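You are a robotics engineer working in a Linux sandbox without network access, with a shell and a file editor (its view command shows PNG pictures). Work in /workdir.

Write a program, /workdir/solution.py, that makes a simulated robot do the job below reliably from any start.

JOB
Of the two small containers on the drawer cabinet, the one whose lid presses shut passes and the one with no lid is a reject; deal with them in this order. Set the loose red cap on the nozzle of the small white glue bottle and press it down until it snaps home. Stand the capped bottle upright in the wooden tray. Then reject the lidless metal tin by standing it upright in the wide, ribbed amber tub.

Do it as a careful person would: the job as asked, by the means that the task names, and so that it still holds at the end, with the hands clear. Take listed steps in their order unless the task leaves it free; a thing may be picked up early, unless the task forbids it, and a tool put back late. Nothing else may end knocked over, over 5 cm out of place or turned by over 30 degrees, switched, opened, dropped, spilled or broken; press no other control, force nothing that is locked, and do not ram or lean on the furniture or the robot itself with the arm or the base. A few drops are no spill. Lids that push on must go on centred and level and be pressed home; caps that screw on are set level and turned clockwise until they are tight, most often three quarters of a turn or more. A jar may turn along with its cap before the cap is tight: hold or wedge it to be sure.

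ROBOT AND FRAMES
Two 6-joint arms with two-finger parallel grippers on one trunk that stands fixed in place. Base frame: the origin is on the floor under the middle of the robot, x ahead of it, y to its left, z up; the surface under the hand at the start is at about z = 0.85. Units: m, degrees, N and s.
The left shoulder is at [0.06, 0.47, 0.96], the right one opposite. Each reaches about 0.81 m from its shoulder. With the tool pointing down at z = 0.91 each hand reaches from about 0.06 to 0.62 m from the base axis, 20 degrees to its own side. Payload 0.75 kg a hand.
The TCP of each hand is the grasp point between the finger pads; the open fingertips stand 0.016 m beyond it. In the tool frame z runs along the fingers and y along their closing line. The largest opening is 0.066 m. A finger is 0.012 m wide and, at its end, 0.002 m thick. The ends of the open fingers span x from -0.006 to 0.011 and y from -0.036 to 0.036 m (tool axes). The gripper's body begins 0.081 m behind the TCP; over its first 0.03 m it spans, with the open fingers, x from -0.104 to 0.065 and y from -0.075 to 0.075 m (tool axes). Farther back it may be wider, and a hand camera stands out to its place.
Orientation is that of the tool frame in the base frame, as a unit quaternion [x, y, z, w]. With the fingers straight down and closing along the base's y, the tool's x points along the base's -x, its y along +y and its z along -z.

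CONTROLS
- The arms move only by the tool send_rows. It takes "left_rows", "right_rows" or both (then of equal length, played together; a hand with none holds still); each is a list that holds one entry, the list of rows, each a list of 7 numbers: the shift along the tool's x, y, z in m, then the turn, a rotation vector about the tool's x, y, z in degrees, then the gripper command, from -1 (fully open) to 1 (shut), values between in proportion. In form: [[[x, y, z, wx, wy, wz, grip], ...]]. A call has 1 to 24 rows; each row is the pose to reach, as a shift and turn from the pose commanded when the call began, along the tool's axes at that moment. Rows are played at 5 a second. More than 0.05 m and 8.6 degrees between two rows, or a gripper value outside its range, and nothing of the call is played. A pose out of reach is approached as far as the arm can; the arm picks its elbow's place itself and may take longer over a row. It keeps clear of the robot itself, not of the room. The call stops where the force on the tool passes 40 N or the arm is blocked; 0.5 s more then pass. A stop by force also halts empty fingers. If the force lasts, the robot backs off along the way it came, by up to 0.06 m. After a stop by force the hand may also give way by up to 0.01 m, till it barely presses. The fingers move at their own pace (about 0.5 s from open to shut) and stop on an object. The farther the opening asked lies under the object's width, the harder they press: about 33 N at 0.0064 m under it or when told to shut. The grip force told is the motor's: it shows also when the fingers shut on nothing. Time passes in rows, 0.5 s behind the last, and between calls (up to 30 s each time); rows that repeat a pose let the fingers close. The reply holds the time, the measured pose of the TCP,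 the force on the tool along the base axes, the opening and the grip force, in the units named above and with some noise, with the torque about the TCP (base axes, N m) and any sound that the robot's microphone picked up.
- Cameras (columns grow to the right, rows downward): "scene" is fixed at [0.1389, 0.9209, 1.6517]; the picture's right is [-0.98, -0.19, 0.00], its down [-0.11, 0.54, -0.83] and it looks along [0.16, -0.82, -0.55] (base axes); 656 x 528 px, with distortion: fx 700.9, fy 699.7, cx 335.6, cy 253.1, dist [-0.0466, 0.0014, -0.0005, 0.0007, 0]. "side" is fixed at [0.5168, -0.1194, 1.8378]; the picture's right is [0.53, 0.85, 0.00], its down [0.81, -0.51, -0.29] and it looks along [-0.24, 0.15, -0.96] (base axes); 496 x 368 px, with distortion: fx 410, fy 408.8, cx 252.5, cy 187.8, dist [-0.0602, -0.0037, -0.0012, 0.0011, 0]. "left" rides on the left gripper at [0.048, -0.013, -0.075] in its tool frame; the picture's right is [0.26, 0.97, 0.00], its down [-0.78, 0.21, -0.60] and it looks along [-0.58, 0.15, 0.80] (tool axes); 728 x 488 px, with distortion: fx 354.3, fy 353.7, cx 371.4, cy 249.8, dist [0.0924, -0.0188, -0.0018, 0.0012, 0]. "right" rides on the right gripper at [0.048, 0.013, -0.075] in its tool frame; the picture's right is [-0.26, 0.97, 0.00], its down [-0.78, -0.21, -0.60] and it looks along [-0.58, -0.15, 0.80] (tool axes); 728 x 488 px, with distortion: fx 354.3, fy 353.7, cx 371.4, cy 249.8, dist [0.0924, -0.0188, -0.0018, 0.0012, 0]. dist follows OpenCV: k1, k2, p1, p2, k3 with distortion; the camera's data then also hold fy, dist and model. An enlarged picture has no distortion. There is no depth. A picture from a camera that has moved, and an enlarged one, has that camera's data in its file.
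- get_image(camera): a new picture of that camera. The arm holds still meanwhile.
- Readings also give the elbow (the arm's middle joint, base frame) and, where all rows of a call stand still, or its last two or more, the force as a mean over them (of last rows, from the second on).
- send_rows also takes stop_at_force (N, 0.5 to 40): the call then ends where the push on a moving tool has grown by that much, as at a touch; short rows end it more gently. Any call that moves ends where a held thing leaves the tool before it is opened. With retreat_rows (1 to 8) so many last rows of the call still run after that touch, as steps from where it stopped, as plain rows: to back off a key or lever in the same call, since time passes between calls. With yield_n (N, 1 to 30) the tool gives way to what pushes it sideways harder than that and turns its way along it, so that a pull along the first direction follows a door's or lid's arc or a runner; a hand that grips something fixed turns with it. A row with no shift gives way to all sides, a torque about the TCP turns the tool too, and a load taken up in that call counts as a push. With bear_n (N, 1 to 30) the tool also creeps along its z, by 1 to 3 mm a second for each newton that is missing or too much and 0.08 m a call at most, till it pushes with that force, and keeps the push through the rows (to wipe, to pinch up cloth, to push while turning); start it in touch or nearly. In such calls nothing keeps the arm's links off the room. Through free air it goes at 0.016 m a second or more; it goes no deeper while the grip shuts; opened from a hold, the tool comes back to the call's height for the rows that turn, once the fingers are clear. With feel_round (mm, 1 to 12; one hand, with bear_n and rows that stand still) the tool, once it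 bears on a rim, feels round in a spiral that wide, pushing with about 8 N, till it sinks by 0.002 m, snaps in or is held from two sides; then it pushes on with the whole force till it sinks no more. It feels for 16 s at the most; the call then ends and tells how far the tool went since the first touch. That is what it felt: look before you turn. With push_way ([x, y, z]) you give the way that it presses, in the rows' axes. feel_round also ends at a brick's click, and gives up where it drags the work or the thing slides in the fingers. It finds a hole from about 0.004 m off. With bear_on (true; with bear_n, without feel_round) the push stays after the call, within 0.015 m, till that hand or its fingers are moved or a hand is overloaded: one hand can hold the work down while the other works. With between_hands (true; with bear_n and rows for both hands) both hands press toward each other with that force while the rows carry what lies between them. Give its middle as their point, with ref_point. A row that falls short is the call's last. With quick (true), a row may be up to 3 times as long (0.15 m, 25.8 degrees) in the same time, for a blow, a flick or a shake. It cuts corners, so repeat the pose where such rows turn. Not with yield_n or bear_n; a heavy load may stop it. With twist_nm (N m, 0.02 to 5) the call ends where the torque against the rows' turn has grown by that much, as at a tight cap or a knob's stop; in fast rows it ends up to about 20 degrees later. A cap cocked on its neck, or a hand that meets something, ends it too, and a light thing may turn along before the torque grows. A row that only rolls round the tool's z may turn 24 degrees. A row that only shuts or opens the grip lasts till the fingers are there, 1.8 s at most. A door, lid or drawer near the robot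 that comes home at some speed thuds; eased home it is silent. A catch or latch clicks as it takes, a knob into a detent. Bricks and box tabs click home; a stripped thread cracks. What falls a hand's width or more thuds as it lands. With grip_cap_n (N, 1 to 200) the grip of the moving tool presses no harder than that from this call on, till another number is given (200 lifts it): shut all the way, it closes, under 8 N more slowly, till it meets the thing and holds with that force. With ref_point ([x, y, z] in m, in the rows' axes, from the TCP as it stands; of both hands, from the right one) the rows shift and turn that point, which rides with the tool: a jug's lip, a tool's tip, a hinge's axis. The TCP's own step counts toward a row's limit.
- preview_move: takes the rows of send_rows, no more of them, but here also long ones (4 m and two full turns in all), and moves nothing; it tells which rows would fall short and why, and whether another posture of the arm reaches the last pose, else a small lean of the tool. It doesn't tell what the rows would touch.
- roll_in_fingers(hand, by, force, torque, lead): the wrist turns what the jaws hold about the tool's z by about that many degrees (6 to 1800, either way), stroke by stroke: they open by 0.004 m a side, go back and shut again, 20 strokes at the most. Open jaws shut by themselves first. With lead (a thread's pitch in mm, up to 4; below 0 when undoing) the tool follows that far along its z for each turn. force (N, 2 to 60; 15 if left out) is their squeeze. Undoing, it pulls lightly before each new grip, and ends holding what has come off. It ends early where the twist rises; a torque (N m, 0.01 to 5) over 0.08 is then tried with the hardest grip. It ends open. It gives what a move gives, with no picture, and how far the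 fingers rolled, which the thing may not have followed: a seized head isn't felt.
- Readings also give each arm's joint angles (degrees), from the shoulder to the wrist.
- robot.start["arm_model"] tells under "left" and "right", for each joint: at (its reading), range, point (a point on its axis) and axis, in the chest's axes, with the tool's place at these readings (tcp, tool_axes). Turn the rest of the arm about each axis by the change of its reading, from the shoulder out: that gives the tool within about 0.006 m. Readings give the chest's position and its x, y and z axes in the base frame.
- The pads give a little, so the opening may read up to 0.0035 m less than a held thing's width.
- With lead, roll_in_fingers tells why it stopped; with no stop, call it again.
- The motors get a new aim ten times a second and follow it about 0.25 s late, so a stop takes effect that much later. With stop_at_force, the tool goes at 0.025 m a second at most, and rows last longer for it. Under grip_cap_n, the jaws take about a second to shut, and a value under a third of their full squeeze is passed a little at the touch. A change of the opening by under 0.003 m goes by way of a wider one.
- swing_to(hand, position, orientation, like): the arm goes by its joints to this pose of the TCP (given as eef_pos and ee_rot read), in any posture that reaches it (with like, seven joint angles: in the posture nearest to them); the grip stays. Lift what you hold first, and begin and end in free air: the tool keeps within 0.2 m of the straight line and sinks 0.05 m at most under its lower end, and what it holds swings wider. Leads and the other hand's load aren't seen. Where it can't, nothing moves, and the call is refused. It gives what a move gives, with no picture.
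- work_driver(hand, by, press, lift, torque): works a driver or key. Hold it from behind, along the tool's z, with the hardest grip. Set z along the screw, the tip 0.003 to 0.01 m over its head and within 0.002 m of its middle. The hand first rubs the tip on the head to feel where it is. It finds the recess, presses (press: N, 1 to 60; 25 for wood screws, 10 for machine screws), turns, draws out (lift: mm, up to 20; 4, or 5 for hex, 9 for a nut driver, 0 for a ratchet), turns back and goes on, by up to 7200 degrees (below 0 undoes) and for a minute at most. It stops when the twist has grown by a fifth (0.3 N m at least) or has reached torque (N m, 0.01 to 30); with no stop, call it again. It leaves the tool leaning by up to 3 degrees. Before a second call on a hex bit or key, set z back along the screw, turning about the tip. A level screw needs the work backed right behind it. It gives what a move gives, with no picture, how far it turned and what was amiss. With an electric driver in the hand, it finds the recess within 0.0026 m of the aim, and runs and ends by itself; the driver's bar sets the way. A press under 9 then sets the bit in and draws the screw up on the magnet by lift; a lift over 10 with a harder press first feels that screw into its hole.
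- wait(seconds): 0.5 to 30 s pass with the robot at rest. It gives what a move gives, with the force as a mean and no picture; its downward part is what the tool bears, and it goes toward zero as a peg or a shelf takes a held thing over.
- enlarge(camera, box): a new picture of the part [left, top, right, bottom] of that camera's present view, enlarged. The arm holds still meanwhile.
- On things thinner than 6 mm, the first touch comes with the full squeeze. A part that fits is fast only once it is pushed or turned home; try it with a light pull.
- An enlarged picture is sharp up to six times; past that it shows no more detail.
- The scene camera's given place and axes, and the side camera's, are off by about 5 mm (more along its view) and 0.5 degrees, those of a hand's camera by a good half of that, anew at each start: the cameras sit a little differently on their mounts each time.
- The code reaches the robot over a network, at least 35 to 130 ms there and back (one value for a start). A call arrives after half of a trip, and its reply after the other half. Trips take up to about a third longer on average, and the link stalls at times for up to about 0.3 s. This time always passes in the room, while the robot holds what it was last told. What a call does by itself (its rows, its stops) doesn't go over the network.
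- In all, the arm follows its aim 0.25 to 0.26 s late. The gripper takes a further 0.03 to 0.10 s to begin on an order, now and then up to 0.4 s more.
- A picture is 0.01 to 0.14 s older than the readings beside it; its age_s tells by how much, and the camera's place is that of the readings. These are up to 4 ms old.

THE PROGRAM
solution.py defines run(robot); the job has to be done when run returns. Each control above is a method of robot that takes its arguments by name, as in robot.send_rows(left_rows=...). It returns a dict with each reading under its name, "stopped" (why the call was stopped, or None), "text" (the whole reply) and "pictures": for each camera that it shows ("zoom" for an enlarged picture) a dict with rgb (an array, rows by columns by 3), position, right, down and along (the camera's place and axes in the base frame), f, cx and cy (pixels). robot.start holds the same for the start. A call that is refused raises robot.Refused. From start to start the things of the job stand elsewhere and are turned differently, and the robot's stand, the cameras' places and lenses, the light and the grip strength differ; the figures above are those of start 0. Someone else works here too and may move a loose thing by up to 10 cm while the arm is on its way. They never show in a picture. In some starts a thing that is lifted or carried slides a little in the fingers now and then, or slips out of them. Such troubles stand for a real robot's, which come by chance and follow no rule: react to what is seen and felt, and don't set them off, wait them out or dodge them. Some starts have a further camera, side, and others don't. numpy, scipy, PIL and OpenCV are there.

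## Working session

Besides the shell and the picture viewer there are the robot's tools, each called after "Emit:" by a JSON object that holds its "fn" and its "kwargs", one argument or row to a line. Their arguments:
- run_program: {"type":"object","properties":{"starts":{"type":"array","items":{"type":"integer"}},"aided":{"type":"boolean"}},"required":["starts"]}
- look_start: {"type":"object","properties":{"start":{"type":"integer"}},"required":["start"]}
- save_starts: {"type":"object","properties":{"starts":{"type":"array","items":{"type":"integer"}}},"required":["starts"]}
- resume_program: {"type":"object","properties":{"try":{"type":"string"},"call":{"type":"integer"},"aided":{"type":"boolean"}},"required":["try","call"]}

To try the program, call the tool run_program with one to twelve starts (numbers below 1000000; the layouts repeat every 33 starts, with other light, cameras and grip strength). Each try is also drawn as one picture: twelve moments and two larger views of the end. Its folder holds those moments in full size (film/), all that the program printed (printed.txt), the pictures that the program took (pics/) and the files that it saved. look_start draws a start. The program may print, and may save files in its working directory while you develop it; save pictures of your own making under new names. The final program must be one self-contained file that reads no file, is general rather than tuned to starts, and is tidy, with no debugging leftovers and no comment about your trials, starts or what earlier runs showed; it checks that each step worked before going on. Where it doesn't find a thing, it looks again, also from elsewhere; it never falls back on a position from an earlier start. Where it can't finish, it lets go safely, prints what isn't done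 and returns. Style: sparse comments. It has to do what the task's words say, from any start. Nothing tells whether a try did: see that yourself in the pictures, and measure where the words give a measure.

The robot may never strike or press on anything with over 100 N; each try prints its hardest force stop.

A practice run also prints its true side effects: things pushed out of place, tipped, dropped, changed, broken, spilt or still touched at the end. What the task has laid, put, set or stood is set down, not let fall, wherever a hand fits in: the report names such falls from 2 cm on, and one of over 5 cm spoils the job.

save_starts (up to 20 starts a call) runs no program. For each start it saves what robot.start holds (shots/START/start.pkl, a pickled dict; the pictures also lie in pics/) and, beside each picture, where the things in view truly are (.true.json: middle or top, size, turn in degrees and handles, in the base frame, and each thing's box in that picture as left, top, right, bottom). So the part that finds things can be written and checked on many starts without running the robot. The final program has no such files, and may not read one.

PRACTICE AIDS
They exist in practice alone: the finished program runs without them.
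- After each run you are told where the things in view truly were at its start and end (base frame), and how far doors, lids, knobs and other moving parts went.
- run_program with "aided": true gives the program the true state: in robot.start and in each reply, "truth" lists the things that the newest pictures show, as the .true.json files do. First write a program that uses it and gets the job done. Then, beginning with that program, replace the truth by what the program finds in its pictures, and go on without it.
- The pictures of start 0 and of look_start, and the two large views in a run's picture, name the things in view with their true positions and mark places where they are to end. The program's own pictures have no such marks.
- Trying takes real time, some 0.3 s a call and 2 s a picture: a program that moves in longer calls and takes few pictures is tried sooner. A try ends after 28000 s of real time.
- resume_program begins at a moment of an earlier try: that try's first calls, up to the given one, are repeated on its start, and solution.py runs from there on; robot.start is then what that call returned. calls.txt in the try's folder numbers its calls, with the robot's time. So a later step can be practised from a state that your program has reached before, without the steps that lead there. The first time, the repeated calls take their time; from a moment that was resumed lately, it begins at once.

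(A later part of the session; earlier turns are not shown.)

```bash
cd /workdir; cat src/i_job.py
```

```text
# ---------------------------------------------------------------- finding things

class Lookout:
    def __init__(self, rig, plan):
        self.rig, self.plan = rig, plan

    def survey(self):
        rig = self.rig
        views = {camera: View(rig.robot.start["pictures"][name]) for name, camera in rig.cameras.items()}
        for camera, view in views.items():
            if camera.arm:
                rig.calibrate(camera, view)
                camera.arm.anchor()
            rig.masked(view, camera)
        scene = rig.cameras["scene"]
        rig.bench = find_bench(views)
        for thing in rig.things:
            self.spot(views[scene], scene, thing, rig.bench, BENCH_HALF + 0.01, False)
        for camera, view in views.items():
            for thing in rig.known():
                if camera is not scene and rig.in_sight(view, camera, thing):
                    rig.confirm(view, camera, thing)
        for camera in views:
            for tilt in (15, 0, 30):
                if camera.arm and not camera.calibrated:
                    self.plan.travel(camera.arm, Pose([0.33, -0.2 * SIDE[camera.name], 1.1], pointing(0, tilt)))
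                    view = rig.view(camera)
                    view.open = view.frame
                    rig.calibrate(camera, view)

    def visit(self, point, farther=False, **wishes):
        """Take an empty hand's camera to a place from which it sees the point; gives that camera, or None."""
        rig, plan = self.rig, self.plan
        for arm in sorted(rig.arms.values(), key=lambda arm: np.linalg.norm(shoulder(arm.hand) - point), reverse=farther):
            if not plan.load(arm):
                plan.make_way(arm)
                if tool := plan.lookout(arm, point, **wishes):
                    plan.travel(arm, tool)
                    return rig.cameras[arm.hand]

    def viewpoints(self, point, roam):
        """The cameras as they stand, then the empty hands taken to places from which they see more."""
        rig = self.rig
        yield from rig.cameras.values()
        places = [point, *(box.middle for box in (rig.tub, rig.tray) if box.local),
                  *(rig.bench + block((-0.17, 0.02), (0.19, 0, -0.19), (0,)))]
        for place in places if roam else ():
            if camera := self.visit(np.r_[place[:2], TABLE + 0.03], distances=(0.34, 0.4)):
                yield camera
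                yield rig.cameras["scene"]

    def spot(self, view, camera, thing, middle, spread, lying):
        """Search this picture for the thing, and take what an enlarged one bears out."""
        rig, attitudes = self.rig, attitudes_of(thing.shape, lying)
        fit = rig.seek(view, camera, thing, middle, spread, attitudes)
        if fit.credit > 0.3:
            spread = max(0.02, 0.5 * thing.shape.radius)
            rig.put(thing, fit.pose, spread / 2)
            closer = rig.view(camera, [thing])
            fit = rig.seek(closer, camera, thing, fit.pose(thing.pivot), spread, [thing.pose.R] + attitudes * (thing is rig.tray))
            if fit.support > 0.6 and fit.credit > 0.35:
                rig.adopt(closer, camera, thing, fit)
                if not (lying or thing.fallen) or self.inspect(thing):
                    return True
            thing.local = None
        return False

    def inspect(self, thing):
        """See from close by and from elsewhere how a fallen thing rests; says whether that has become clear."""
        rig, shape = self.rig, thing.shape
        for farther in (False, True):
            near = self.visit(thing.middle, farther, tilts=(15, 0, 30, -15), ignored=[thing], axis=thing.pose.axis)
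            views = {camera: rig.view(camera, [thing]) for camera in rig.cameras.values()
                     if camera is near or rig.would_see(camera, thing, 0.5)}
            fits = max(({camera: rig.seek(view, camera, thing, thing.middle, 0.025, attitudes_of(shape, lying))
                         for camera, view in views.items()} for lying in (False, True)),
                       key=lambda fits: sum(fit.credit for fit in fits.values()))
            found = [camera for camera, fit in fits.items() if fit.support > 0.6 and fit.credit > 0.25]
            if not found:
                return False
            best = max(found, key=lambda camera: fits[camera].support + 0.2 * (camera is near))
            rig.adopt(views[best], best, thing, fits[best])
            there = [best] + [camera for camera in views if camera is not best and rig.confirm(views[camera], camera, thing)]
            if len(there) < min(len(views), 2):
                return False
            if shape not in MOUTH or self.tell_ends(thing, [(views[c], fits[c].pose) for c in there if c in found]):
                return True
        return thing.upright

    def tell_ends(self, thing, sightings):
        """Turn the thing's model so that its mouth is where the (view, pose) sightings show it, if they do."""
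        shape, pose = thing.shape, thing.pose
        votes = sum(way_up(view, shape, seen, self.rig.others(thing)) @ pose.axis for view, seen in sightings)
        self.rig.note("end", pose.axis, [round(way_up(view, shape, seen, self.rig.others(thing)) @ pose.axis, 2) for view, seen in sightings])
        if votes < -0.3:
            thing.local = pose * Pose(shape.height * UP, rot_y(np.pi))
        return abs(votes) > 0.3

    def locate(self, thing, roam=True):
        """Search for a thing that is not where it was; says whether it is found."""
        rig = self.rig
        rig.lose(thing)
        everywhere = (rig.bench, BENCH_HALF + 0.12)
        areas = [everywhere] if thing.last is None else [(thing.last, 0.13), everywhere]
        for count, camera in enumerate(self.viewpoints(areas[0][0], roam)):
            view = rig.view(camera)
            may_lie = thing not in (rig.tub, rig.tray) and (thing.fallen or count >= len(rig.cameras))
            for area in areas if roam else areas[:1]:
                if any(self.spot(view, camera, thing, *area, lying) for lying in (False, True)[:1 + may_lie]):
                    return True
        return False

    def verify(self, thing, first=None):
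        """Whether a camera shows the thing where it is expected; None if none has it well in sight."""
        rig, verdict = self.rig, None
        for camera in sorted(rig.cameras.values(), key=lambda camera: camera is not first):
            if rig.would_see(camera, thing):
                if rig.look(camera, [thing]).get(thing):
                    return True
                if thing.arm or rig.must_see(camera, thing):
                    verdict = False
        return verdict

    def expect(self, thing, first=None):
        if self.verify(thing, first) is False:
            if not thing.arm:
                self.rig.lose(thing)
            raise Trouble(f"the {thing.shape.name} is not where it was")

    def keep_track(self, camera):
        """Look over everything in sight, and find again what has been moved."""
        rig = self.rig
        for thing, there in rig.look(camera).items():
            if not there and not thing.arm and not self.verify(thing, camera):
                old, plain = thing.pose, any(rig.would_see(c, thing, 0.7) for c in rig.cameras.values())
                if not self.locate(thing, roam=False):
                    if plain:
                        raise Trouble(f"the {thing.shape.name} is not where it was")
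                    rig.put(thing, old, 0.02)


# ---------------------------------------------------------------- handling things

class Hands:
    def __init__(self, rig, plan, eyes):
        self.rig, self.plan, self.eyes, self.regrips = rig, plan, eyes, 0

    def inside(self, thing, box, drop=0.0):
        step = 0.035 if box.shape is TRAY else 0.01
        grid = block(*[np.arange(-3, 4) * step] * 2, (0,))
        offsets = [p for p in grid if box.shape.margin(p) > thing.shape.radius + 0.012]
        spots = [(0.002 * np.linalg.norm(p) / step, Pose(box.pose(p + (box.shape.floor + drop) * UP))) for p in offsets]
        return Aim(spots, 0.028 + box.shape.height - box.shape.floor - drop, 12)

    def free_spots(self, thing, attitudes=(np.eye(3),), drop=0.0):
        """Clear places on the bench, the roomiest and nearest first."""
        rig, shape, spots = self.rig, thing.shape, []
        for R in attitudes:
            for x, y, z in rig.bench + block(np.arange(-0.21, 0.03, 0.03), np.arange(-0.24, 0.25, 0.03), (0,)):
                middle = np.array([x, y, z + drop + rest_height(shape, R)])
                spot = Pose(middle - R @ thing.pivot, R)
                hull = spot(shape.hull())
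                room = min(other.distance(pose.inv()(hull)).min() for other, pose in rig.others(thing))
                if room > 0.012 and rig.on_bench(hull).min() > 0.025:
                    spots.append((0.02 * np.linalg.norm(middle - thing.middle) + 0.25 * max(0.06 - room, 0), spot))
        return sorted(spots, key=lambda spot: spot[0])

    def pick(self, thing, arm, grip, stance):
        rig, plan, eyes, camera = self.rig, self.plan, self.eyes, self.rig.cameras[arm.hand]
        planned = thing.pose

        def goal(back):
            tool = stance.turned(align(planned.axis, thing.pose.axis), planned.p).shifted(thing.pose.p - planned.p)
            return tool.shifted(back * way_out(tool))

        plan.make_way(arm)
        if abs(arm.opening - FULL_OPEN) > 0.003:
            arm.set_opening(FULL_OPEN)
        for back, check in ((0.13, eyes.verify), (0.06, eyes.expect)):
            plan.travel(arm, goal(back))
            eyes.keep_track(camera)
            check(thing, camera)
            if np.linalg.norm(thing.pose.p - planned.p) > 0.025:
                raise Trouble(f"the {thing.shape.name} has been moved")
        arm.set_opening(grip.opening)
        clear = max(0.025, (bite(thing.shape, grip.held) + 0.009) * thing.upright)
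        for back, within in ((clear, min(0.003, (grip.opening - grip.width) / 2)), (0, 0.001)):
            if plan.clearance(arm, goal(0), grip.opening, [thing]) < 0:
                raise Trouble(f"there is no room at the {thing.shape.name}")
            for _ in range(4):
                plan.settle(arm, goal(back), within)
                eyes.expect(thing, camera)
                if arm.tool.gap(goal(back))[0] < 1.8 * within:
                    break
        arm.set_opening(0, grip_cap_n=grip.squeeze)
        rig.note("grip", arm.opening, grip.width)
        if not max(grip.width - 0.005, 0.0009) < arm.opening < grip.width + 0.004:
            raise Trouble(f"the grip on the {thing.shape.name} has failed")
        self.lift(thing, arm, grip)

    def lift(self, thing, arm, grip):
        """Raise the gripped thing a little, and set it back if it slides far in the fingers."""
        resting, stance, standing = thing.pose, arm.tool, thing.upright
        self.rig.take(thing, arm)
        self.plan.slide(arm, stance.shifted(0.02 * UP), 0.006, learn=False)
        self.eyes.expect(thing, self.rig.cameras[arm.hand])
        enough = min(0.8 * bite(thing.shape, grip.held), 0.018)
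        if standing and self.regrips < 3 and bite(thing.shape, thing.local) < enough:
            self.regrips += 1
            self.touch_down(thing, lambda height: self.holding(thing, stance, resting.shifted(height * UP)))
            raise Trouble(f"the {thing.shape.name} has slid in the fingers")
        self.rig.note("bite", bite(thing.shape, thing.local), bite(thing.shape, grip.held))

    def way_to(self, thing, aims):
        """The first aim that the held thing can reach, with the stance there."""
        for aim in aims:
            if stance := self.plan.stance(thing.arm, thing, thing.local, thing.arm.opening + 0.016, aim)[1]:
                return aim, stance
        return None, None

    def holding(self, thing, stance, pose):
        """The tool pose, headed like the stance, that has the held thing's foot and axis as in this pose."""
        now = stance * thing.local
        return stance.turned(align(now.axis, pose.axis), now.p).shifted(pose.p - now.p)

    def set_down(self, thing, aims, box=None):
        """Set the held thing down at the first aim that it can reach; aims is called anew as things move."""
        plan, eyes, arm = self.plan, self.eyes, thing.arm
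        camera = self.rig.cameras[arm.hand]
        plan.make_way(arm)
        for count in range(5):
            aim, stance = self.way_to(thing, aims())
            if not stance:
                raise Trouble(f"there is no way to set the {thing.shape.name} down")
            spot = stance * thing.local
            goal = lambda height: self.holding(thing, stance, spot.shifted(height * UP))
            if count and np.linalg.norm((thing.pose.p - spot.p)[:2]) < 0.012 and arm.tool.gap(stance)[1] < 30:
                break
            plan.travel(arm, goal(aim.rise))
            eyes.expect(thing, camera)
            eyes.keep_track(camera)
            if box:
                eyes.expect(box, camera)
        for height in (aim.rise - 0.008, 0.012):
            plan.slide(arm, goal(height))
            eyes.expect(thing, camera)
        self.touch_down(thing, goal)

    def touch_down(self, thing, goal):
        """Lower the thing till the arm is held up by it or the hand has no more room, and let go."""
        arm = thing.arm
        try:
            for depth in (0.002, 0.005, 0.009, 0.013, 0.018, 0.024, 0.03):
                if depth > 0.002 and self.plan.clearance(arm, goal(-depth), arm.opening, [thing]) < -0.001:
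                    break
                self.plan.slide(arm, goal(-depth), 0.005, learn=False)
                self.rig.note("down", depth, (arm.tool.p - goal(0).p) * 1e3)
                if depth > 0.002 and arm.tool.p[2] - goal(-depth).p[2] > 0.002:
                    break
        except Stopped:
            if arm.tool.p[2] - goal(0).p[2] > 0.003:
                raise
        if arm.tool.p[2] - goal(0).p[2] > 0.018:
            gap = lambda other: other.shape.distance(other.pose.inv()(thing.pose.p))
            self.rig.lose(min((other for other in self.rig.known() if not other.arm), key=gap))
            raise Trouble(f"something is in the way of the {thing.shape.name}")
        self.release(thing)

    def release(self, thing):
        arm, pose = thing.arm, thing.pose
        arm.set_opening(arm.opening + 0.016, grip_cap_n=200)
        self.rig.put(thing, pose, 0.008)
        thing.fallen = False
        self.plan.slide(arm, arm.tool.shifted(0.05 * way_out(arm.tool)), learn=False)

    def put_aside(self, thing):
        self.set_down(thing, lambda: (Aim(self.free_spots(thing, attitudes, drop)[:24], 0.028) for drop in (0, 0.008, 0.016)
                                      for attitudes in ([np.eye(3)], attitudes_of(BOTTLE, True)[::6])))

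    def shift(self, thing, serves, attitudes=(np.eye(3),)):
        """Move a thing to a clear place on the bench from which the job can go on; says whether there is one."""
        here, good = thing.local, []
        for R in attitudes:
            spots = self.free_spots(thing, [R])
            for cost, spot in spots[:2] + spots[2:34:8]:
                thing.local = spot
                good += [(cost, spot)] if serves() else []
                thing.local = here
            if choice := good and self.plan.choose(thing, Aim(good, 0.028)):
                self.pick(thing, *choice)
                self.set_down(thing, lambda: [Aim(good, 0.028)])
                return True
        return False

    def make_room(self, thing, serves):
        """Shift the thing, or else the tin, which may be in its way."""
        return self.shift(thing, serves) or thing is not self.rig.tin and self.shift(self.rig.tin, serves)

    def stand_up(self, thing):
        """Stand a fallen thing on the bench, or else lay it with its top toward the robot, so that the next try can."""
        standing = lambda: Aim(self.free_spots(thing)[:40:4], 0.028)
        choose = lambda: self.plan.choose(thing, standing())
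        if choice := choose():
            self.pick(thing, *choice)
            self.set_down(thing, lambda: [standing()])
        elif not self.shift(thing, choose, [pointing(yaw, 90) for yaw in (135, 225, 180)]):
            raise Trouble(f"there is no way to stand the {thing.shape.name} up")

    def fetch(self, thing, choose):
        """Pick the thing in the way that choose gives, or else stand it up or move it; says whether it is held."""
        if choice := choose():
            self.pick(thing, *choice)
        elif not thing.upright:
            self.stand_up(thing)
        elif not self.make_room(thing, choose):
            raise Trouble(f"there is no way to bring the {thing.shape.name} to its place")
        return bool(thing.arm)


# ---------------------------------------------------------------- the job

class Job:
    def __init__(self, robot):
        self.rig = Rig(robot)
        self.plan = Planner(self.rig)
        self.eyes = Lookout(self.rig, self.plan)
        self.hands = Hands(self.rig, self.plan, self.eyes)
        self.cappings = 0

    def seat(self):
        """Where the cap's mouth is in the bottle's frame."""
        return self.rig.bottle.pose.inv()(self.rig.cap.pose.p)

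    def nozzle(self):
        return Aim([(0, Pose(self.rig.bottle.pose([0, 0, SEAT])))], 0.05, meant=[self.rig.bottle])

    def watch_capping(self, arm):
        rig, own, seen = self.rig, self.rig.cameras[arm.hand], False
        self.eyes.expect(rig.cap, own)
        for camera in rig.cameras.values():
            if camera.name != "side" and rig.would_see(camera, rig.bottle):
                seen |= rig.look(camera, [rig.bottle] + [rig.cap] * (camera is not own)).get(rig.bottle, False)
        rig.note("seat", self.seat() * 1e3, angle(rig.cap.pose.axis, UP))
        if not seen:
            self.eyes.expect(rig.bottle, own)

    def fetch_cap(self):
        rig, hands = self.rig, self.hands
        choose = lambda: self.plan.choose(rig.cap, self.nozzle())
        capping = lambda: any(self.plan.stance(arm, rig.cap, grip.held, grip.opening, self.nozzle(), 0.004)[1]
                              for grip in standing_grips(CAP) for arm in rig.arms.values())
        if not rig.bottle.upright:
            hands.stand_up(rig.bottle)
        elif capping():
            hands.fetch(rig.cap, choose)
        elif not hands.make_room(rig.bottle, capping):
            raise Trouble("there is no way to the nozzle")

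    def cap_bottle(self):
        rig, plan, eyes, hands = self.rig, self.plan, self.eyes, self.hands
        cap, bottle = rig.cap, rig.bottle
        if not cap.arm:
            return self.fetch_cap()
        arm, helper, aimed = cap.arm, rig.other(cap.arm), bottle.pose.p
        stance = bottle.upright and hands.way_to(cap, [self.nozzle()])[1]
        if not stance:
            return hands.put_aside(cap)
        if self.cappings >= 2:
            return self.begin_anew()
        goal = lambda height: hands.holding(cap, stance, Pose(bottle.pose([0, 0, height])))

        def steady():
            if np.linalg.norm(bottle.pose.p - aimed) > 0.025 or not bottle.upright:
                raise Trouble("the bottle has been moved")

        plan.make_way(arm)
        plan.travel(arm, goal(BOTTLE.height + 0.035))
        eyes.keep_track(rig.cameras[arm.hand])
        steady()
        tool = plan.lookout(helper, bottle.pose([0, 0, 0.075]), tilts=(35, 20, 45), ignored=[bottle, cap])
        if tool:
            plan.travel(helper, tool)
            eyes.keep_track(rig.cameras[helper.hand])
        self.watch_capping(arm)
        for _ in range(5):
            steady()
            plan.settle(arm, goal(BOTTLE.height + 0.007), 0.0018)
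            self.watch_capping(arm)
            if np.linalg.norm(self.seat()[:2]) < 0.003 and angle(cap.pose.axis, UP) < 1.8:
                break
        self.cappings += 1
        for _ in range(3):
            steady()
            if self.thread(arm):
                break
            self.watch_capping(arm)
        else:
            raise Trouble("the cap does not go over the nozzle")
        rig.heard = ""
        try:
            self.press(arm, goal)
        finally:
            if "snap" in rig.heard:
                self.join(arm)
        self.pull(arm)

    def begin_anew(self):
        """A cap that will not go on is held otherwise than it seems: put it down, to be looked at afresh."""
        self.hands.put_aside(self.rig.cap)
        self.rig.lose(self.rig.cap)
        self.rig.cap.fallen, self.cappings = True, 0

    def left_on_nozzle(self):
        """Whether a cap that has left the fingers sits on the nozzle."""
        rig = self.rig
        rig.cap.local = rig.bottle.pose * Pose((SEAT + 0.002) * UP)
        rig.filter.reset(rig.cap.slot, freedom(0.003, 3))
        if not self.eyes.verify(rig.cap) or np.linalg.norm(self.seat()[:2]) > 0.005:
            rig.cap.local = None
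        return bool(rig.cap.local)

    def thread(self, arm):
        """Centre the cap just over the nozzle's tip and lower it; says whether it has passed the tip."""
        cap, bottle, hover = self.rig.cap, self.rig.bottle, BOTTLE.height + 0.005
        for _ in range(12):
            if np.linalg.norm(self.seat()[:2]) < 0.0007 and abs(self.seat()[2] - hover) < 0.003:
                break
            arm.nudge(cap.pose.p, bottle.pose(hover * UP) - cap.pose.p)
            self.rig.note("nudge", self.seat() * 1e3, angle(cap.pose.axis, UP))
        arm.nudge(cap.pose.p, (BOTTLE.height - 0.008 - self.seat()[2]) * UP, learn=False)
        self.rig.note("thread", self.seat() * 1e3, angle(cap.pose.axis, UP))
        if self.seat()[2] < BOTTLE.height - 0.004:
            return True
        arm.nudge(cap.pose.p, (hover + 0.002 - self.seat()[2]) * UP)
        return False

    def press(self, arm, goal):
        """Lower the cap to its seat, then bear on it harder and harder till it snaps."""
        rig = self.rig
        for height in (SEAT + 0.006, SEAT - 0.002):
            self.plan.slide(arm, goal(height), 0.004, learn=False)
            rig.note("press", height, self.seat() * 1e3, rig.heard)
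            if "snap" in rig.heard or self.seat()[2] > height + 0.005:
                return
        for force in (3, 6, 10, 15):
            arm.follow([goal(min(self.seat()[2], SEAT) - 0.002)], 0.004, push=-force * UP)
            rig.note("press", force, self.seat() * 1e3, rig.heard)
            if "snap" in rig.heard or abs(self.seat()[2] - SEAT + 0.001) > 0.005 or np.linalg.norm(self.seat()[:2]) > 0.003:
                return

    def hang(self, arm):
        """Take the bottle as hanging from the held cap."""
        rig = self.rig
        rig.bottle.local, rig.bottle.arm = rig.cap.local * Pose((0, 0, -SEAT)), arm
        rig.filter.reset(rig.bottle.slot, freedom(0.002, 2))

    def join(self, arm):
        rig = self.rig
        self.hang(arm)
        rig.bottle.reshape(CAPPED)
        rig.things.remove(rig.cap)

    def pull(self, arm):
        """Lift the cap; if it is home the bottle comes along."""
        rig, bottle = self.rig, self.rig.bottle
        self.plan.slide(arm, arm.tool.shifted(0.028 * UP), 0.005, learn=False)
        if bottle.shape is not CAPPED:
            if self.eyes.verify(bottle, rig.cameras[arm.hand]) and self.seat()[2] > SEAT + 0.012:
                raise Trouble("the cap has not snapped home")
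            resting = bottle.pose
            self.hang(arm)
            if not self.eyes.verify(bottle, rig.cameras[arm.hand]) or self.seat()[2] > SEAT + 0.006:
                rig.put(bottle, resting, 0.005)
                raise Trouble("the cap has not snapped home")
            self.join(arm)
        self.eyes.expect(bottle, rig.cameras[arm.hand])

    def deliver(self, thing, box):
        hands = self.hands
        aims = lambda: [hands.inside(thing, box, drop) for drop in (0, 0.008, 0.016)]
        choose = lambda: next(filter(None, (self.plan.choose(thing, aim) for aim in aims())), None)
        if thing.arm and not hands.way_to(thing, aims()[:1])[1]:
            hands.put_aside(thing)
        elif thing.arm or hands.fetch(thing, choose):
            hands.set_down(thing, aims, box)
            self.eyes.expect(thing)

    def stands_in(self, thing, box):
        return (thing.local and box.local and not thing.arm and not thing.fallen and thing.upright
                and box.shape.margin(box.pose.inv()(thing.pose.p)) > 0.7 * thing.shape.radius)

    def to_do(self):
        bottle, tray, tin, tub = self.rig.bottle, self.rig.tray, self.rig.tin, self.rig.tub
        steps = [("the cap is not on the bottle", bottle.shape is CAPPED, self.cap_bottle),
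                 ("the bottle is not in the tray", self.stands_in(bottle, tray), lambda: self.deliver(bottle, tray)),
                 ("the tin is not in the tub", self.stands_in(tin, tub), lambda: self.deliver(tin, tub))]
        return [(lack, step) for lack, done, step in steps if not done]

    def recover(self):
        """Get the hands clear of whatever they do not hold."""
        rig, plan = self.rig, self.plan
        rig.call("wait", seconds=2)
        for arm in rig.arms.values():
            for thing in plan.load(arm):
                if arm.opening < 0.0009 or not self.eyes.verify(thing, rig.cameras[arm.hand]):
                    rig.lose(thing)
            if not plan.load(arm) and arm.grip == 1:
                arm.set_opening(arm.opening + 0.018, grip_cap_n=200)
            if arm.tool.p[2] < 1.0:
                plan.slide(arm, arm.tool.shifted(0.04 * (UP if plan.load(arm) else way_out(arm.tool))), learn=False)

    def withdraw(self):
        for arm in self.rig.arms.values():
            for thing in self.plan.load(arm):
                self.hands.put_aside(thing)
        for arm in self.rig.arms.values():
            self.plan.make_way(arm)

    def advance(self):
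        """Take the next step; says whether the job is seen to be done."""
        rig = self.rig
        for thing in rig.things:
            if not (thing.local or thing is rig.cap and self.left_on_nozzle() or self.eyes.locate(thing)):
                raise Trouble(f"the {thing.shape.name} is not to be found")
        if self.to_do():
            self.to_do()[0][1]()
            return False
        self.withdraw()
        for thing in rig.things:
            self.eyes.expect(thing)
        return not self.to_do()

    def persist(self, step, tries):
        """Repeat a step till it is done, recovering from troubles, unless one of them keeps coming back."""
        troubles, troubled = [], False
        for _ in range(tries):
            try:
                if troubled:
                    troubled = False
                    self.recover()
                if step() is not False:
                    return True
            except Exception as trouble:
                print("Trouble:", trouble)
                self.rig.note("error", type(trouble).__name__)
                troubles, troubled = troubles + [str(trouble)], True
                if troubles.count(str(trouble)) > 4:
                    break
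        return False

    def do(self):
        self.persist(self.eyes.survey, 3)
        if not self.persist(self.advance, 40):
            self.persist(lambda: (self.recover(), self.withdraw()), 4)
            for lack in [lack for lack, _ in self.to_do()] or ["the result could not be checked"]:
                print("Not done:", lack)


def run(robot):
    Job(robot).do()
```

```bash
cd /workdir; cat src/g_rig.py
```

```text
# ---------------------------------------------------------------- looking

class Rig:
    """The robot with its cameras, and all that is known about the things."""

    def __init__(self, robot):
        self.robot, self.filter, self.heard, self.bench = robot, Filter(), "", BENCH
        slots = iter(SLOTS)
        self.arms = {hand: Arm(self, hand, next(slots)) for hand in SIDE}
        self.things = [Thing(next(slots), shape) for shape in (TUB, TRAY, TIN, BOTTLE, CAP)]
        self.tub, self.tray, self.tin, self.bottle, self.cap = self.things
        for arm in self.arms.values():
            arm.read(robot.start)
            self.filter.reset(arm.slot, Arm.ERROR)
        pictures = robot.start["pictures"]
        self.cameras = {name: Camera(next(slots), name, pictures[name], self.arms.get(name))
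                        for name in ("scene", "side", "left", "right") if name in pictures}
        for camera in self.cameras.values():
            self.filter.reset(camera.slot, freedom(0.004, 0.3) if camera.arm else freedom(0.007, 0.5))

    def call(self, control, **arguments):
        reply = getattr(self.robot, control)(**arguments)
        self.heard += reply.get("heard") or ""
        if not reply.get("pictures"):
            for arm in self.arms.values():
                arm.read(reply)
        return reply

    def view(self, camera, things=()):
        """A new picture, enlarged round the things if any, placed as well as is known and with the robot masked."""
        if things:
            camera.lens.pose = camera.pose
            box = camera.lens.box_round(np.vstack([thing.pose(thing.shape.hull()) + shift
                                                   for thing in things for shift in self.leeway(camera, thing)]))
            picture = self.call("enlarge", camera=camera.name, box=box)["pictures"]["zoom"]
        else:
            picture = self.call("get_image", camera=camera.name)["pictures"][camera.name]
        view = View(picture, camera.lens.wood)
        if camera.arm:
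            joints = inverse(camera.name, view.pose * camera.told.inv(), camera.arm.joints)
            if joints is not None and np.abs(joints - camera.arm.joints).max() < 1:
                camera.arm.moved_to(joints)
        return self.masked(view, camera)

    def masked(self, view, camera):
        view.pose, view.open = camera.pose, view.frame
        for arm in self.arms.values():
            parts = arm.tool(hand_parts(arm.hand, arm.opening))
            for part in parts[:2] if arm is camera.arm else parts:
                view.hide(part, 0.0005 + min(1.5 * self.blur(camera, arm), 0.003))
            if arm is not camera.arm:
                for centre, radius in zip(*arm_balls(arm.hand, arm.joints + arm.offsets)):
                    view.hide(centre + block(*[(-0.55 * radius, 0.55 * radius)] * 3), 0)
        return view

    def calibrate(self, camera, view):
        """Place a hand's camera by how it sees its own open fingers."""
        fit = find_fingers(view, camera.arm.tool, camera.arm.opening)
        camera.calibrated = fit.support > 0.93
        if camera.calibrated:
            camera.local = fit.pose.inv() * view.pose
            self.filter.reset(camera.slot, freedom(0.0004, 0.2))

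    def other(self, arm):
        return self.arms["left" if arm.hand == "right" else "right"]

    def known(self):
        return [thing for thing in self.things if thing.local]

    def others(self, thing):
        return [(t.shape, t.pose) for t in self.known() if t is not thing]

    def relation(self, camera, thing):
        return thing.motion(thing.middle) - camera.motion(thing.middle)

    def blur(self, camera, thing):
        """How far across the camera's view the thing may be from where it is expected."""
        across = camera.pose.R[:, :2].T
        return np.sqrt(np.linalg.eigvalsh(self.filter.doubt(across @ self.relation(camera, thing)[:3])).max())

    def leeway(self, camera, thing, most=1.0):
        """The shifts across the camera's view, four ways, by which the thing may be off its place."""
        return min(0.003 + 2 * self.blur(camera, thing), most) * np.vstack([camera.pose.R.T[:2], -camera.pose.R.T[:2]])

    def in_sight(self, view, camera, thing, share=0.22, shift=0):
        held = thing.arm and thing.arm is camera.arm
        return outline(view, thing.shape, thing.pose.shifted(shift), self.others(thing))[3] > (0.5 if held else 1) * share

    def would_see(self, camera, thing, share=0.22):
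        return self.in_sight(self.masked(camera.lens, camera), camera, thing, share)

    def must_see(self, camera, thing):
        """Whether the camera has the thing in sight even if it is a little off its place."""
        view = self.masked(camera.lens, camera)
        return all(self.in_sight(view, camera, thing, shift=shift) for shift in self.leeway(camera, thing, 0.012))

    def learn(self, H, miss, noise):
        step = self.filter.update(H, miss, noise)
        for body in [*self.arms.values(), *self.cameras.values(), *self.known()]:
            body.correct(step[body.slot])

    def absorb(self, view, camera, thing, fit):
        self.learn(self.relation(camera, thing), *measurement(view, thing, fit))
        self.masked(view, camera)

    def slack(self, camera, thing):
        """The covariance of what may have slipped unnoticed between the camera and the thing."""
        slack = Filter()
        slack.loosen(thing.slot, thing.play)
        for arm in {camera.arm, thing.arm} - {None} if camera.arm is not thing.arm else ():
            slack.loosen(arm.slot, Arm.ERROR / 2)
        return slack.spread

    def surprise(self, view, camera, thing, fit, slack=0):
        miss, noise = measurement(view, thing, fit)
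        H = self.relation(camera, thing)
        spread = H @ (self.filter.spread + slack * self.slack(camera, thing)) @ H.T + noise
        return np.sqrt(miss @ np.linalg.solve(spread, miss))

    def confirm(self, view, camera, thing):
        """Fit the thing near where it is expected; says whether it is there."""
        shape, pose, others = thing.shape, thing.pose, self.others(thing)
        off = self.blur(camera, thing)
        doubt = 4 * self.filter.doubt(self.relation(camera, thing)) + freedom(0.002, 1.5)
        fit = refine(view, shape, pose, doubt, min(2 * off + 0.001, 0.3 * shape.radius + 0.001), others)
        fit.colour = colour_scores(view, shape, likeness(view, shape), fit.pose.p[None], fit.pose.R, 0.1)[0]
        surprise = lambda fit, slack=0: self.surprise(view, camera, thing, fit, slack) if fit.support else np.inf
        judge = lambda fit: fit.merit * (1 - 0.4 * ramp(surprise(fit), 2, 7))
        sure = fit.support > 0.78 and surprise(fit) < 3
        if not sure:
            found = search(view, shape, thing.middle, 3 * off + 0.004 + 0.3 * shape.radius, [pose.R], doubt, others,
                           view.pose.R[:, :2].T, judge)
            fit = max(fit, found, key=judge)
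        self.trace(view, camera, thing, fit)
        if not sure and (fit.support < 0.45 or fit.colour < 0.12):
            return False
        if fit.support < 0.62 + 0.18 * ramp(surprise(fit), 2.5, 6):
            return surprise(fit) < 4
        most = 20 if thing.arm and thing.arm is camera.arm and fit.firm > 0.6 else 3
        for slack in (0.002, 0.02, 0.1, 0.3, 1, 3, most):
            if surprise(fit, slack) < (2.5 if slack < most else 4):
                self.filter.spread += slack * self.slack(camera, thing)
                self.absorb(view, camera, thing, fit)
                return True
        return False

    def trace(self, *a):
        pass

    def note(self, *a):
        pass

    def look(self, camera, things=()):
        """Confirm these things in an enlarged picture, or all in a whole one; says for each in sight if it is there."""
        view = self.view(camera, things)
        return {thing: self.confirm(view, camera, thing) for thing in things or self.known()
                if self.in_sight(view, camera, thing)}

    def on_bench(self, points):
        """How far points lie within the edges of the cabinet's top."""
        return (BENCH_HALF - np.abs(points - self.bench)[..., :2]).min(-1)

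    def off_neighbour(self, points):
        """How far points are from the space over the next table, where tall things stand."""
        corner = self.bench + [0.08 - BENCH_HALF[0], BENCH_HALF[1] + 0.1, 0.2]
        return np.linalg.norm(np.maximum((points - corner) * [-1, -1, 1], 0), axis=-1)

    def floor(self, thing, point):
        """The height of what the thing would rest on at this point."""
        for box in (self.tub, self.tray):
            if box.local and thing not in (self.tub, self.tray) and box.shape.margin(box.pose.inv()(point)) > 0:
                return TABLE + box.shape.floor
        return TABLE

    def put(self, thing, pose, sigma):
        """Take the thing as resting in the pose nearest to this one, give or take sigma metres."""
        middle, shape = pose(thing.pivot), thing.shape
        if lies(pose.R):
            R = pointing(np.degrees(np.arctan2(pose.axis[1], pose.axis[0])), 90)
            doubt = freedom([sigma, sigma, 0.1 * shape.radius], [3, 3, 10])
        else:
            R = align(pose.axis, np.sign(pose.axis[2]) * UP) @ pose.R
            doubt = freedom([sigma, sigma, 0.0003], [0.1, 0.1, 10])
        middle[2] = self.floor(thing, middle) + rest_height(shape, R)
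        thing.local, thing.arm = Pose(middle - R @ thing.pivot, R), None
        self.filter.reset(thing.slot, doubt)

    def take(self, thing, arm):
        """From now on the thing rides with the arm."""
        relative = np.kron(np.eye(2), arm.tool.R.T) @ (thing.motion(thing.middle) - arm.motion(thing.middle))
        self.filter.redefine(thing.slot, relative)
        self.filter.loosen(thing.slot, freedom([0.0007, 0.002, 0.0007], [3, 0.7, 3]))
        thing.local, thing.arm = arm.tool.inv() * thing.pose, arm
        if thing.shape is CAP or not thing.upright:
            H = np.zeros((2, STATE))
            H[0, thing.slot][1], H[1, thing.slot][3:] = 1, np.cross(thing.local.axis, [0, 1, 0])
            self.learn(H, -np.array([thing.local(thing.pivot)[1], thing.local.axis[1]]), np.diag([0.0004, 0.008]) ** 2)

    def lose(self, thing):
        if thing.local:
            thing.fallen |= bool(thing.arm)
            thing.last, thing.local, thing.arm = thing.middle, None, None

    def seek(self, view, camera, thing, middle, spread, attitudes):
        """Search the bench top round this point for the thing; a lying one may have rolled onto the next table."""
        lying = lies(attitudes[0])
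        half = BENCH_HALF + 0.03
        edges = self.bench[:2] - half, self.bench[:2] + half + [0, 0.11 * lying]
        low, high = np.maximum(middle[:2] - spread, edges[0]), np.minimum(middle[:2] + spread, edges[1])
        lean = 3 if camera.arm or lying else 0.3
        doubt = freedom([0.02, 0.02, 0.012 if camera.arm else 0.004], [lean, lean, 10])
        middle = np.r_[(low + high) / 2, TABLE + rest_height(thing.shape, attitudes[0])]
        if np.max(spread) < 0.05:
            middle[2] += self.floor(thing, middle) - TABLE
        supported = lambda fit: np.array_equal(at := fit.pose(thing.pivot)[:2], np.clip(at, *edges))
        fit = search(view, thing.shape, middle, np.maximum((high - low) / 2, 0.01), attitudes, doubt, self.others(thing),
                     judge=lambda fit: fit.credit * fit.support ** 2 * supported(fit))
        self.trace(view, camera, thing, fit)
        return fit if supported(fit) else Fit(fit.pose)

    def adopt(self, view, camera, thing, fit):
        self.put(thing, fit.pose, 0.05)
        self.absorb(view, camera, thing, fit)
```

```bash
cd /workdir; cat src/e_bodies.py src/f_arm.py; cat dev/wrap.py
```

```text
# ---------------------------------------------------------------- what is where

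class Body:
    """A camera or a thing, placed in the room or riding with an arm; slot is its place in the filter's state."""

    def __init__(self, slot, local=None, arm=None, pivot=(0, 0, 0)):
        self.slot, self.local, self.arm, self.pivot = slot, local, arm, np.array(pivot, float)

    @property
    def pose(self):
        return self.arm.tool * self.local if self.arm else self.local

    @property
    def middle(self):
        return self.pose(self.pivot)

    def motion(self, point):
        """How a point of this body shifts and turns with the filter's state."""
        M, R = np.zeros((6, STATE)), self.arm.tool.R if self.arm else np.eye(3)
        M[:, self.slot] = np.block([[R, np.cross(R.T, point - self.middle).T], [0 * R, R]])
        if self.arm:
            M += self.arm.motion(point)
        return M

    def correct(self, step):
        self.local = self.local.turned(turn(step[3:]), self.local(self.pivot)).shifted(step[:3])


class Thing(Body):
    def __init__(self, slot, shape):
        super().__init__(slot)
        self.last, self.fallen = None, False
        self.reshape(shape)

    def reshape(self, shape):
        self.shape, self.pivot = shape, shape.height / 2 * UP

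    @property
    def play(self):
        """The covariance of a slide in the fingers or a push along the bench."""
        if self.arm:
            return freedom(0.004, 8)
        return freedom([0.005, 0.005, 0], [0, 0, 5]) if self.upright else freedom([0.005, 0.005, 0.002], [2, 2, 5])

    @property
    def upright(self):
        return angle(self.pose.axis, UP) < 12


class Camera(Body):
    def __init__(self, slot, name, picture, arm):
        self.name, self.lens = name, View(picture)
        super().__init__(slot, arm.tool.inv() * self.lens.pose if arm else self.lens.pose, arm)
        self.told, self.calibrated = self.local, False


STATE = 72
SLOTS = [slice(0, 9), slice(9, 18)] + [slice(k, k + 6) for k in range(18, STATE, 6)]


class Filter:
    """A Kalman filter over the arms' errors, the cameras' mounts and the things' poses."""

    def __init__(self):
        self.spread = np.zeros((STATE, STATE))

    def reset(self, slot, doubt):
        self.spread[slot], self.spread[:, slot] = 0, 0
        self.loosen(slot, doubt)

    def loosen(self, slot, doubt):
        self.spread[slot, slot] += doubt

    def redefine(self, slot, H):
        """Let the slot's state be this function of the old state."""
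        T = np.eye(STATE)
        T[slot] = H
        self.spread = self.doubt(T)

    def doubt(self, H):
        return H @ self.spread @ H.T

    def update(self, H, miss, noise):
        gain = np.linalg.solve(self.doubt(H) + noise, H @ self.spread).T
        keep = np.eye(STATE) - gain @ H
        self.spread = keep @ self.spread @ keep.T + gain @ noise @ gain.T
        return gain @ miss


def measurement(view, thing, fit):
    """The fitted pose less the expected one, and the covariance of the fit."""
    shape, pose = thing.shape, thing.pose
    sight = fit.pose(thing.pivot) - view.pose.p
    far, sight = np.linalg.norm(sight), unit(sight)
    error = np.hypot(shape.error, 0.45 * far / view.f) / max(fit.support, 0.3)
    noise = 4 * fit.scatter
    noise[:3, :3] += (error + 0.0004 * far) ** 2 * np.eye(3)
    noise[:3, :3] += (far * error / max(shape.radius, 0.3 * shape.height) / max(fit.seen, 0.1)) ** 2 * np.outer(sight, sight)
    slant = error / max(shape.height, shape.radius) * (2.5 if shape is CAP else 1)
    noise[3:, 3:] += (2.5 * slant / max(fit.seen, 0.1)) ** 2 * (np.eye(3) - np.outer(sight, sight))
    noise[3:, 3:] += (1.5 * slant) ** 2 / max(fit.seen, 0.1) * np.outer(sight, sight)
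    if shape is TRAY:
        lean = rotvec(fit.pose.R @ pose.R.T)
    else:
        lean = rotvec(align(pose.axis, fit.pose.axis))
        noise[3:, 3:] += 100 * np.outer(pose.axis, pose.axis)
    return np.r_[fit.pose(thing.pivot) - thing.middle, lean] + fit.pull, noise


# ---------------------------------------------------------------- moving an arm

class Arm:
    """Moves in true poses: the read joints plus offsets, then shifted. Each joint is led by its friction."""
    ERROR = np.diag([1.0, 0.7, 0.8, 3.0, 2.0, 4.0, 0.004, 0.004, 0.004]) ** 2
    STIFFNESS = np.array([0.9, 2.6, 3.5, 0.18, 0.65, 0.18])
    PLAY = np.array([0.05, 0.06, 0.09, 0.2, 0.12, 0.25])

    def __init__(self, rig, hand, slot):
        self.rig, self.hand, self.slot = rig, hand, slot
        self.offsets, self.shift, self.trim = np.zeros(6), np.zeros(3), np.zeros((2, 6))
        self.joints, self.command, self.grip = None, None, -1.0

    @property
    def tool(self):
        return forward(self.hand, self.joints + self.offsets)[0].shifted(self.shift)

    @property
    def middle(self):
        return self.tool.p

    def motion(self, point):
        M = np.zeros((6, STATE))
        M[:, self.slot] = np.c_[jacobian(self.hand, self.joints + self.offsets, point - self.shift), np.eye(6, 3)]
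        return M

    def correct(self, step):
        self.offsets, self.shift = self.offsets + step[:6], self.shift + step[6:]

    def read(self, reply):
        joints, place = np.delete(reply[self.hand + "_joint angles"], 2), np.array(reply[self.hand + "_eef_pos"])
        J = jacobian(self.hand, joints, place)[:3]
        self.moved_to(joints + J.T @ np.linalg.solve(J @ J.T + 4e-6 * np.eye(3), place - forward(self.hand, joints)[0].p))
        self.opening = reply[self.hand + "_gripper_width"]

    def moved_to(self, joints):
        if self.joints is not None:
            way = np.abs(joints - self.joints)
            turning = (0.008 * way + 0.004 * way.max() + 0.08 * ramp(way, 0.15, 1.0)) * [0.6, 0.8, 0.8, 1.6, 1.4, 2.0]
            shifting = np.full(3, (0.04 * way.max() + 0.3 * ramp(way.max(), 0.15, 3.0)) * MM)
            self.rig.filter.loosen(self.slot, np.diag(np.r_[turning, shifting]) ** 2)
        self.joints = joints

    def joints_for(self, tool):
        joints = inverse(self.hand, tool.shifted(-self.shift))
        if joints is None:
            raise Trouble("a pose is out of reach")
        return joints - self.offsets

    def lead(self, joints, way):
        """How far the command must run ahead of each joint that moves this way (-1 to 1; 0 holds it)."""
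        out = np.linalg.norm((forward(self.hand, joints)[2] - shoulder(self.hand))[:2])
        low = np.array([-0.08, -0.08 - 5.2 * out, -0.78, -0.2, -0.38, -0.22])
        high = np.array([0.1, -0.18, 0.02, 0.2, 0.25, 0.25])
        return (high + low) / 2 + self.trim[0] + way * ((high - low) / 2 + self.trim[1])

    def send(self, commands, **options):
        """Play joint commands as rows; says why the last call stopped, if it did."""
        poses = [self.command]
        for joints in commands:
            last, pose = poses[-1], forward(self.hand, joints)[0]
            shift, rotation = last.gap(pose)
            n = int(max(shift / 0.045, rotation / 8)) + 1
            poses += [last.toward(pose, k / n) for k in range(1, n)] + [pose]
        for first in range(1, len(poses), 24):
            chunk = poses[first:first + 24]
            steps = [self.command.inv() * pose for pose in chunk]
            rows = [[*step.p.tolist(), *np.degrees(rotvec(step.R)).tolist(), self.grip] for step in steps]
            reply = self.rig.call("send_rows", **{self.hand + "_rows": [rows]}, **options)
            self.command = chunk[-1]
            if reply["stopped"]:
                return reply["stopped"]

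    def anchor(self):
        """Make the commanded pose known again; the hand must be in free air."""
        self.command = forward(self.hand, self.joints + self.lead(self.joints, 0))[0]
        self.rig.call("swing_to", hand=self.hand, position=self.command.p.tolist(),
                      orientation=Rotation.from_matrix(self.command.R).as_quat().tolist())

    def follow(self, path, pace, learn=False, push=np.zeros(3)):
        """Ease along a path of true poses at about pace metres a row, and come to rest at its end, pushing thus."""
        track = np.vstack([self.joints] + [self.joints_for(tool) for tool in path])
        poses = [forward(self.hand, joints)[0] for joints in track]
        steps = [max(shift, rotation * 0.004) for shift, rotation in map(Pose.gap, poses, poses[1:])]
        along = np.r_[0, np.cumsum(np.maximum(steps, 0.002 * np.abs(np.diff(track, axis=0)).max(1) + 1e-7))]
        n = int(np.ceil(along[-1] / pace)) + 1
        at = lambda s: np.array([np.interp(s * along[-1], along, track[:, j]) for j in range(6)]).T
        t = np.arange(n + 1) / n
        s = t * t * (3 - 2 * t)
        rows, ways = at(s), np.clip((at(s + 0.02) - at(s - 0.02)) / 0.04 / self.PLAY, -1, 1)
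        ways[0] *= 0.7
        bend = np.degrees(push @ self.motion(path[-1].p)[:3, self.slot][:, :6]) / self.STIFFNESS
        commands = [joints + self.lead(joints, way) + bend for joints, way in zip(rows, ways)]
        stopped = self.send(commands + commands[-1:] * 2 + [rows[-1] + self.lead(rows[-1], 0) + bend])
        if stopped:
            self.anchor()
            raise Stopped(stopped)
        if learn:
            short = np.clip(rows[-1] - self.joints, -0.4, 0.4)
            self.trim = np.clip(self.trim + [0.45 * short, 0.12 * short * ways[-1]], [[-0.9], [-0.06]], [[0.9], [0.3]])

    def nudge(self, point, shift, learn=True):
        """Shift a point that rides with the tool a little, by the three big joints alone, which do it most finely."""
        R = rot_z(np.radians(bearing(self.hand, point)))
        shift = R @ np.where(np.abs(shift @ R) > [0.0004, 0.0004, 0.0015], shift @ R, 0)
        step = np.r_[np.linalg.solve(self.motion(point)[:3, self.slot][:, :3], shift), 0, 0, 0]
        self.follow([forward(self.hand, self.joints + self.offsets + step)[0].shifted(self.shift)], 0.004, learn)

    def set_opening(self, opening, **options):
        self.grip = float(np.clip(1 - 2 * opening / FULL_OPEN, -1, 1))
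        self.rig.call("send_rows", **{self.hand + "_rows": [[[0.0] * 6 + [self.grip]] * 3]}, **options)


def straight(start, goal):
    shift, rotation = start.gap(goal)
    n = int(max(shift / 0.012, rotation / 4)) + 1
    return [start.toward(goal, (k + 1) / n) for k in range(n)]
"""dev-only: logging wrapper and traces."""
import pickle, time, sys, os, numpy as np, cv2, traceback
np.set_printoptions(precision=1,suppress=True,linewidth=220)
NAMES={'cap':'nozzle cap','bottle':'labelled thin-glue bottle','tin':'swab tin','tub':'amber glue tub','tray':'wooden tray'}
OUT=[None]; FITS=[]
def say(*a,loud=False):
    print(*a,file=OUT[0],flush=True)
    if loud: sys.__stdout__.write(' '.join(map(str,a))+'\n') if sys.stdout is None else REAL(*a)
REAL=print
class Log:
    def __init__(s,robot): s.r=robot; s.log=[('start',{},robot.start,{})]; s.start=robot.start; s.Refused=robot.Refused; s.truth={}; s.keep(robot.start)
    def keep(s,r):
        for t in r.get('truth',[]):
            if 'centre' in t:
                old=s.truth.get(t['name']); s.truth[t['name']]=t
    def __getattr__(s,n):
        def f(**k):
            try: out=getattr(s.r,n)(**k)
            except s.Refused as e: say('REFUSED',n,e,loud=True); raise
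            s.log.append((n,k,out,{})); s.keep(out)
            if out.get('stopped'): say(f'[{len(s.log)-1}] STOPPED',out['stopped'],loud=True)
            if out.get('heard'): say(f'[{len(s.log)-1}] SOUND',out['heard'],loud=True)
            return out
        return f
    def save(s):
        for n,k,o,_ in s.log[1:]:
            for p in (o.get('pictures') or {}).values(): p['jpg']=cv2.imencode('.jpg',p.pop('rgb'),[cv2.IMWRITE_JPEG_QUALITY,97,cv2.IMWRITE_JPEG_SAMPLING_FACTOR,cv2.IMWRITE_JPEG_SAMPLING_FACTOR_444])[1]
        pickle.dump(s.log,open('log.pkl','wb')); pickle.dump(FITS,open('fits.pkl','wb'))
    def true(s,name): return s.truth.get(NAMES[name])
def install(S):
    os.makedirs('tr',exist_ok=True); FITS.clear(); OUT[0]=open('log.txt','w')
    def trace(rig,view,camera,thing,fit):
        n=len(rig.robot.log)-1
        if fit.pose is None or fit.pull is None: say(f'   [{n}] {camera.name} {thing.shape.name} none'); return
        s=f'   [{n}] {camera.name} f{view.f:.0f} {thing.shape.name} s{fit.support:.2f}/{fit.firm:.2f} c{fit.colour:.2f} v{fit.seen:.2f}'
        if thing.local:
            miss,noise=S.measurement(view,thing,fit); say(s,'miss',miss[:3]*1e3,np.degrees(miss[3:]),f'z{rig.surprise(view,camera,thing,fit):.1f}')
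        else: say(s,'at',fit.pose(thing.pivot)*1e3,fit.pose.axis)
        if fit.support>.5: FITS.append(dict(i=n,cam=camera.name,name=thing.shape.name,capped=thing.shape is S.CAPPED,held=bool(thing.arm),pose=(fit.pose.p,fit.pose.R),exp=(thing.pose.p,thing.pose.R) if thing.local else None,vpose=(view.pose.p,view.pose.R),open=cv2.imencode('.png',view.open)[1],others=[(s.name,p.p,p.R) for s,p in rig.others(thing)],f=view.f,sup=fit.support,seen=fit.seen))
        if getattr(view,'_im',None) is None:
            view._im=view.rgb.copy(); m=view.open<1; view._im[m]=view._im[m]//2+np.array([0,0,70],np.uint8)
        for pose,col in ((thing.pose if thing.local else None,(255,255,0)),(fit.pose,(0,255,0))):
            if pose is not None:
                for u,v in S.outline(view,thing.shape,pose,rig.others(thing))[1]: cv2.circle(view._im,(int(u*16),int(v*16)),16,col,-1,cv2.LINE_AA,4)
        cv2.imwrite(f'tr/{n:03d}_{camera.name}.jpg',view._im[...,::-1])
    S.Rig.trace=trace
    def note(rig,*a):
        say(f'[{len(rig.robot.log)-1}]',*[round(float(x),4) if isinstance(x,(float,np.floating)) else x for x in a])
    S.Rig.note=note
    def errs(rig): return ' '.join(f"{t.shape.name}{(t.middle-rig.robot.true(t.shape.name)['centre'])*1e3}" for t in rig.known() if rig.robot.true(t.shape.name))
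    for cls,name in [(c,n) for c in (S.Job,S.Hands,S.Lookout) for n in vars(c) if n in ('survey','locate','pick','set_down','cap_bottle','recover','release','shift','pull','inspect','stand_up','put_aside')]:
        def deco(fn,name):
            def g(job,*a,**k):
                tag=name+' '+(a[0].shape.name if a and hasattr(a[0],'shape') else '')
                say(f'[{len(job.rig.robot.log)-1}] >> {tag} t={time.process_time():.0f}')
                r=fn(job,*a,**k); say(f'[{len(job.rig.robot.log)-1}] << {tag}',r,errs(job.rig)); return r
            return g
        setattr(cls,name,deco(getattr(cls,name),name))
def main(S,robot,body=None):
    robot=Log(robot); install(S)
    S.print=lambda *a: say(f'[{len(robot.log)-1}]',*a,loud=True)
    try: (body or S.run)(robot)
    except Exception: say(traceback.format_exc()[-1200:],loud=True)
    finally: robot.save()
```

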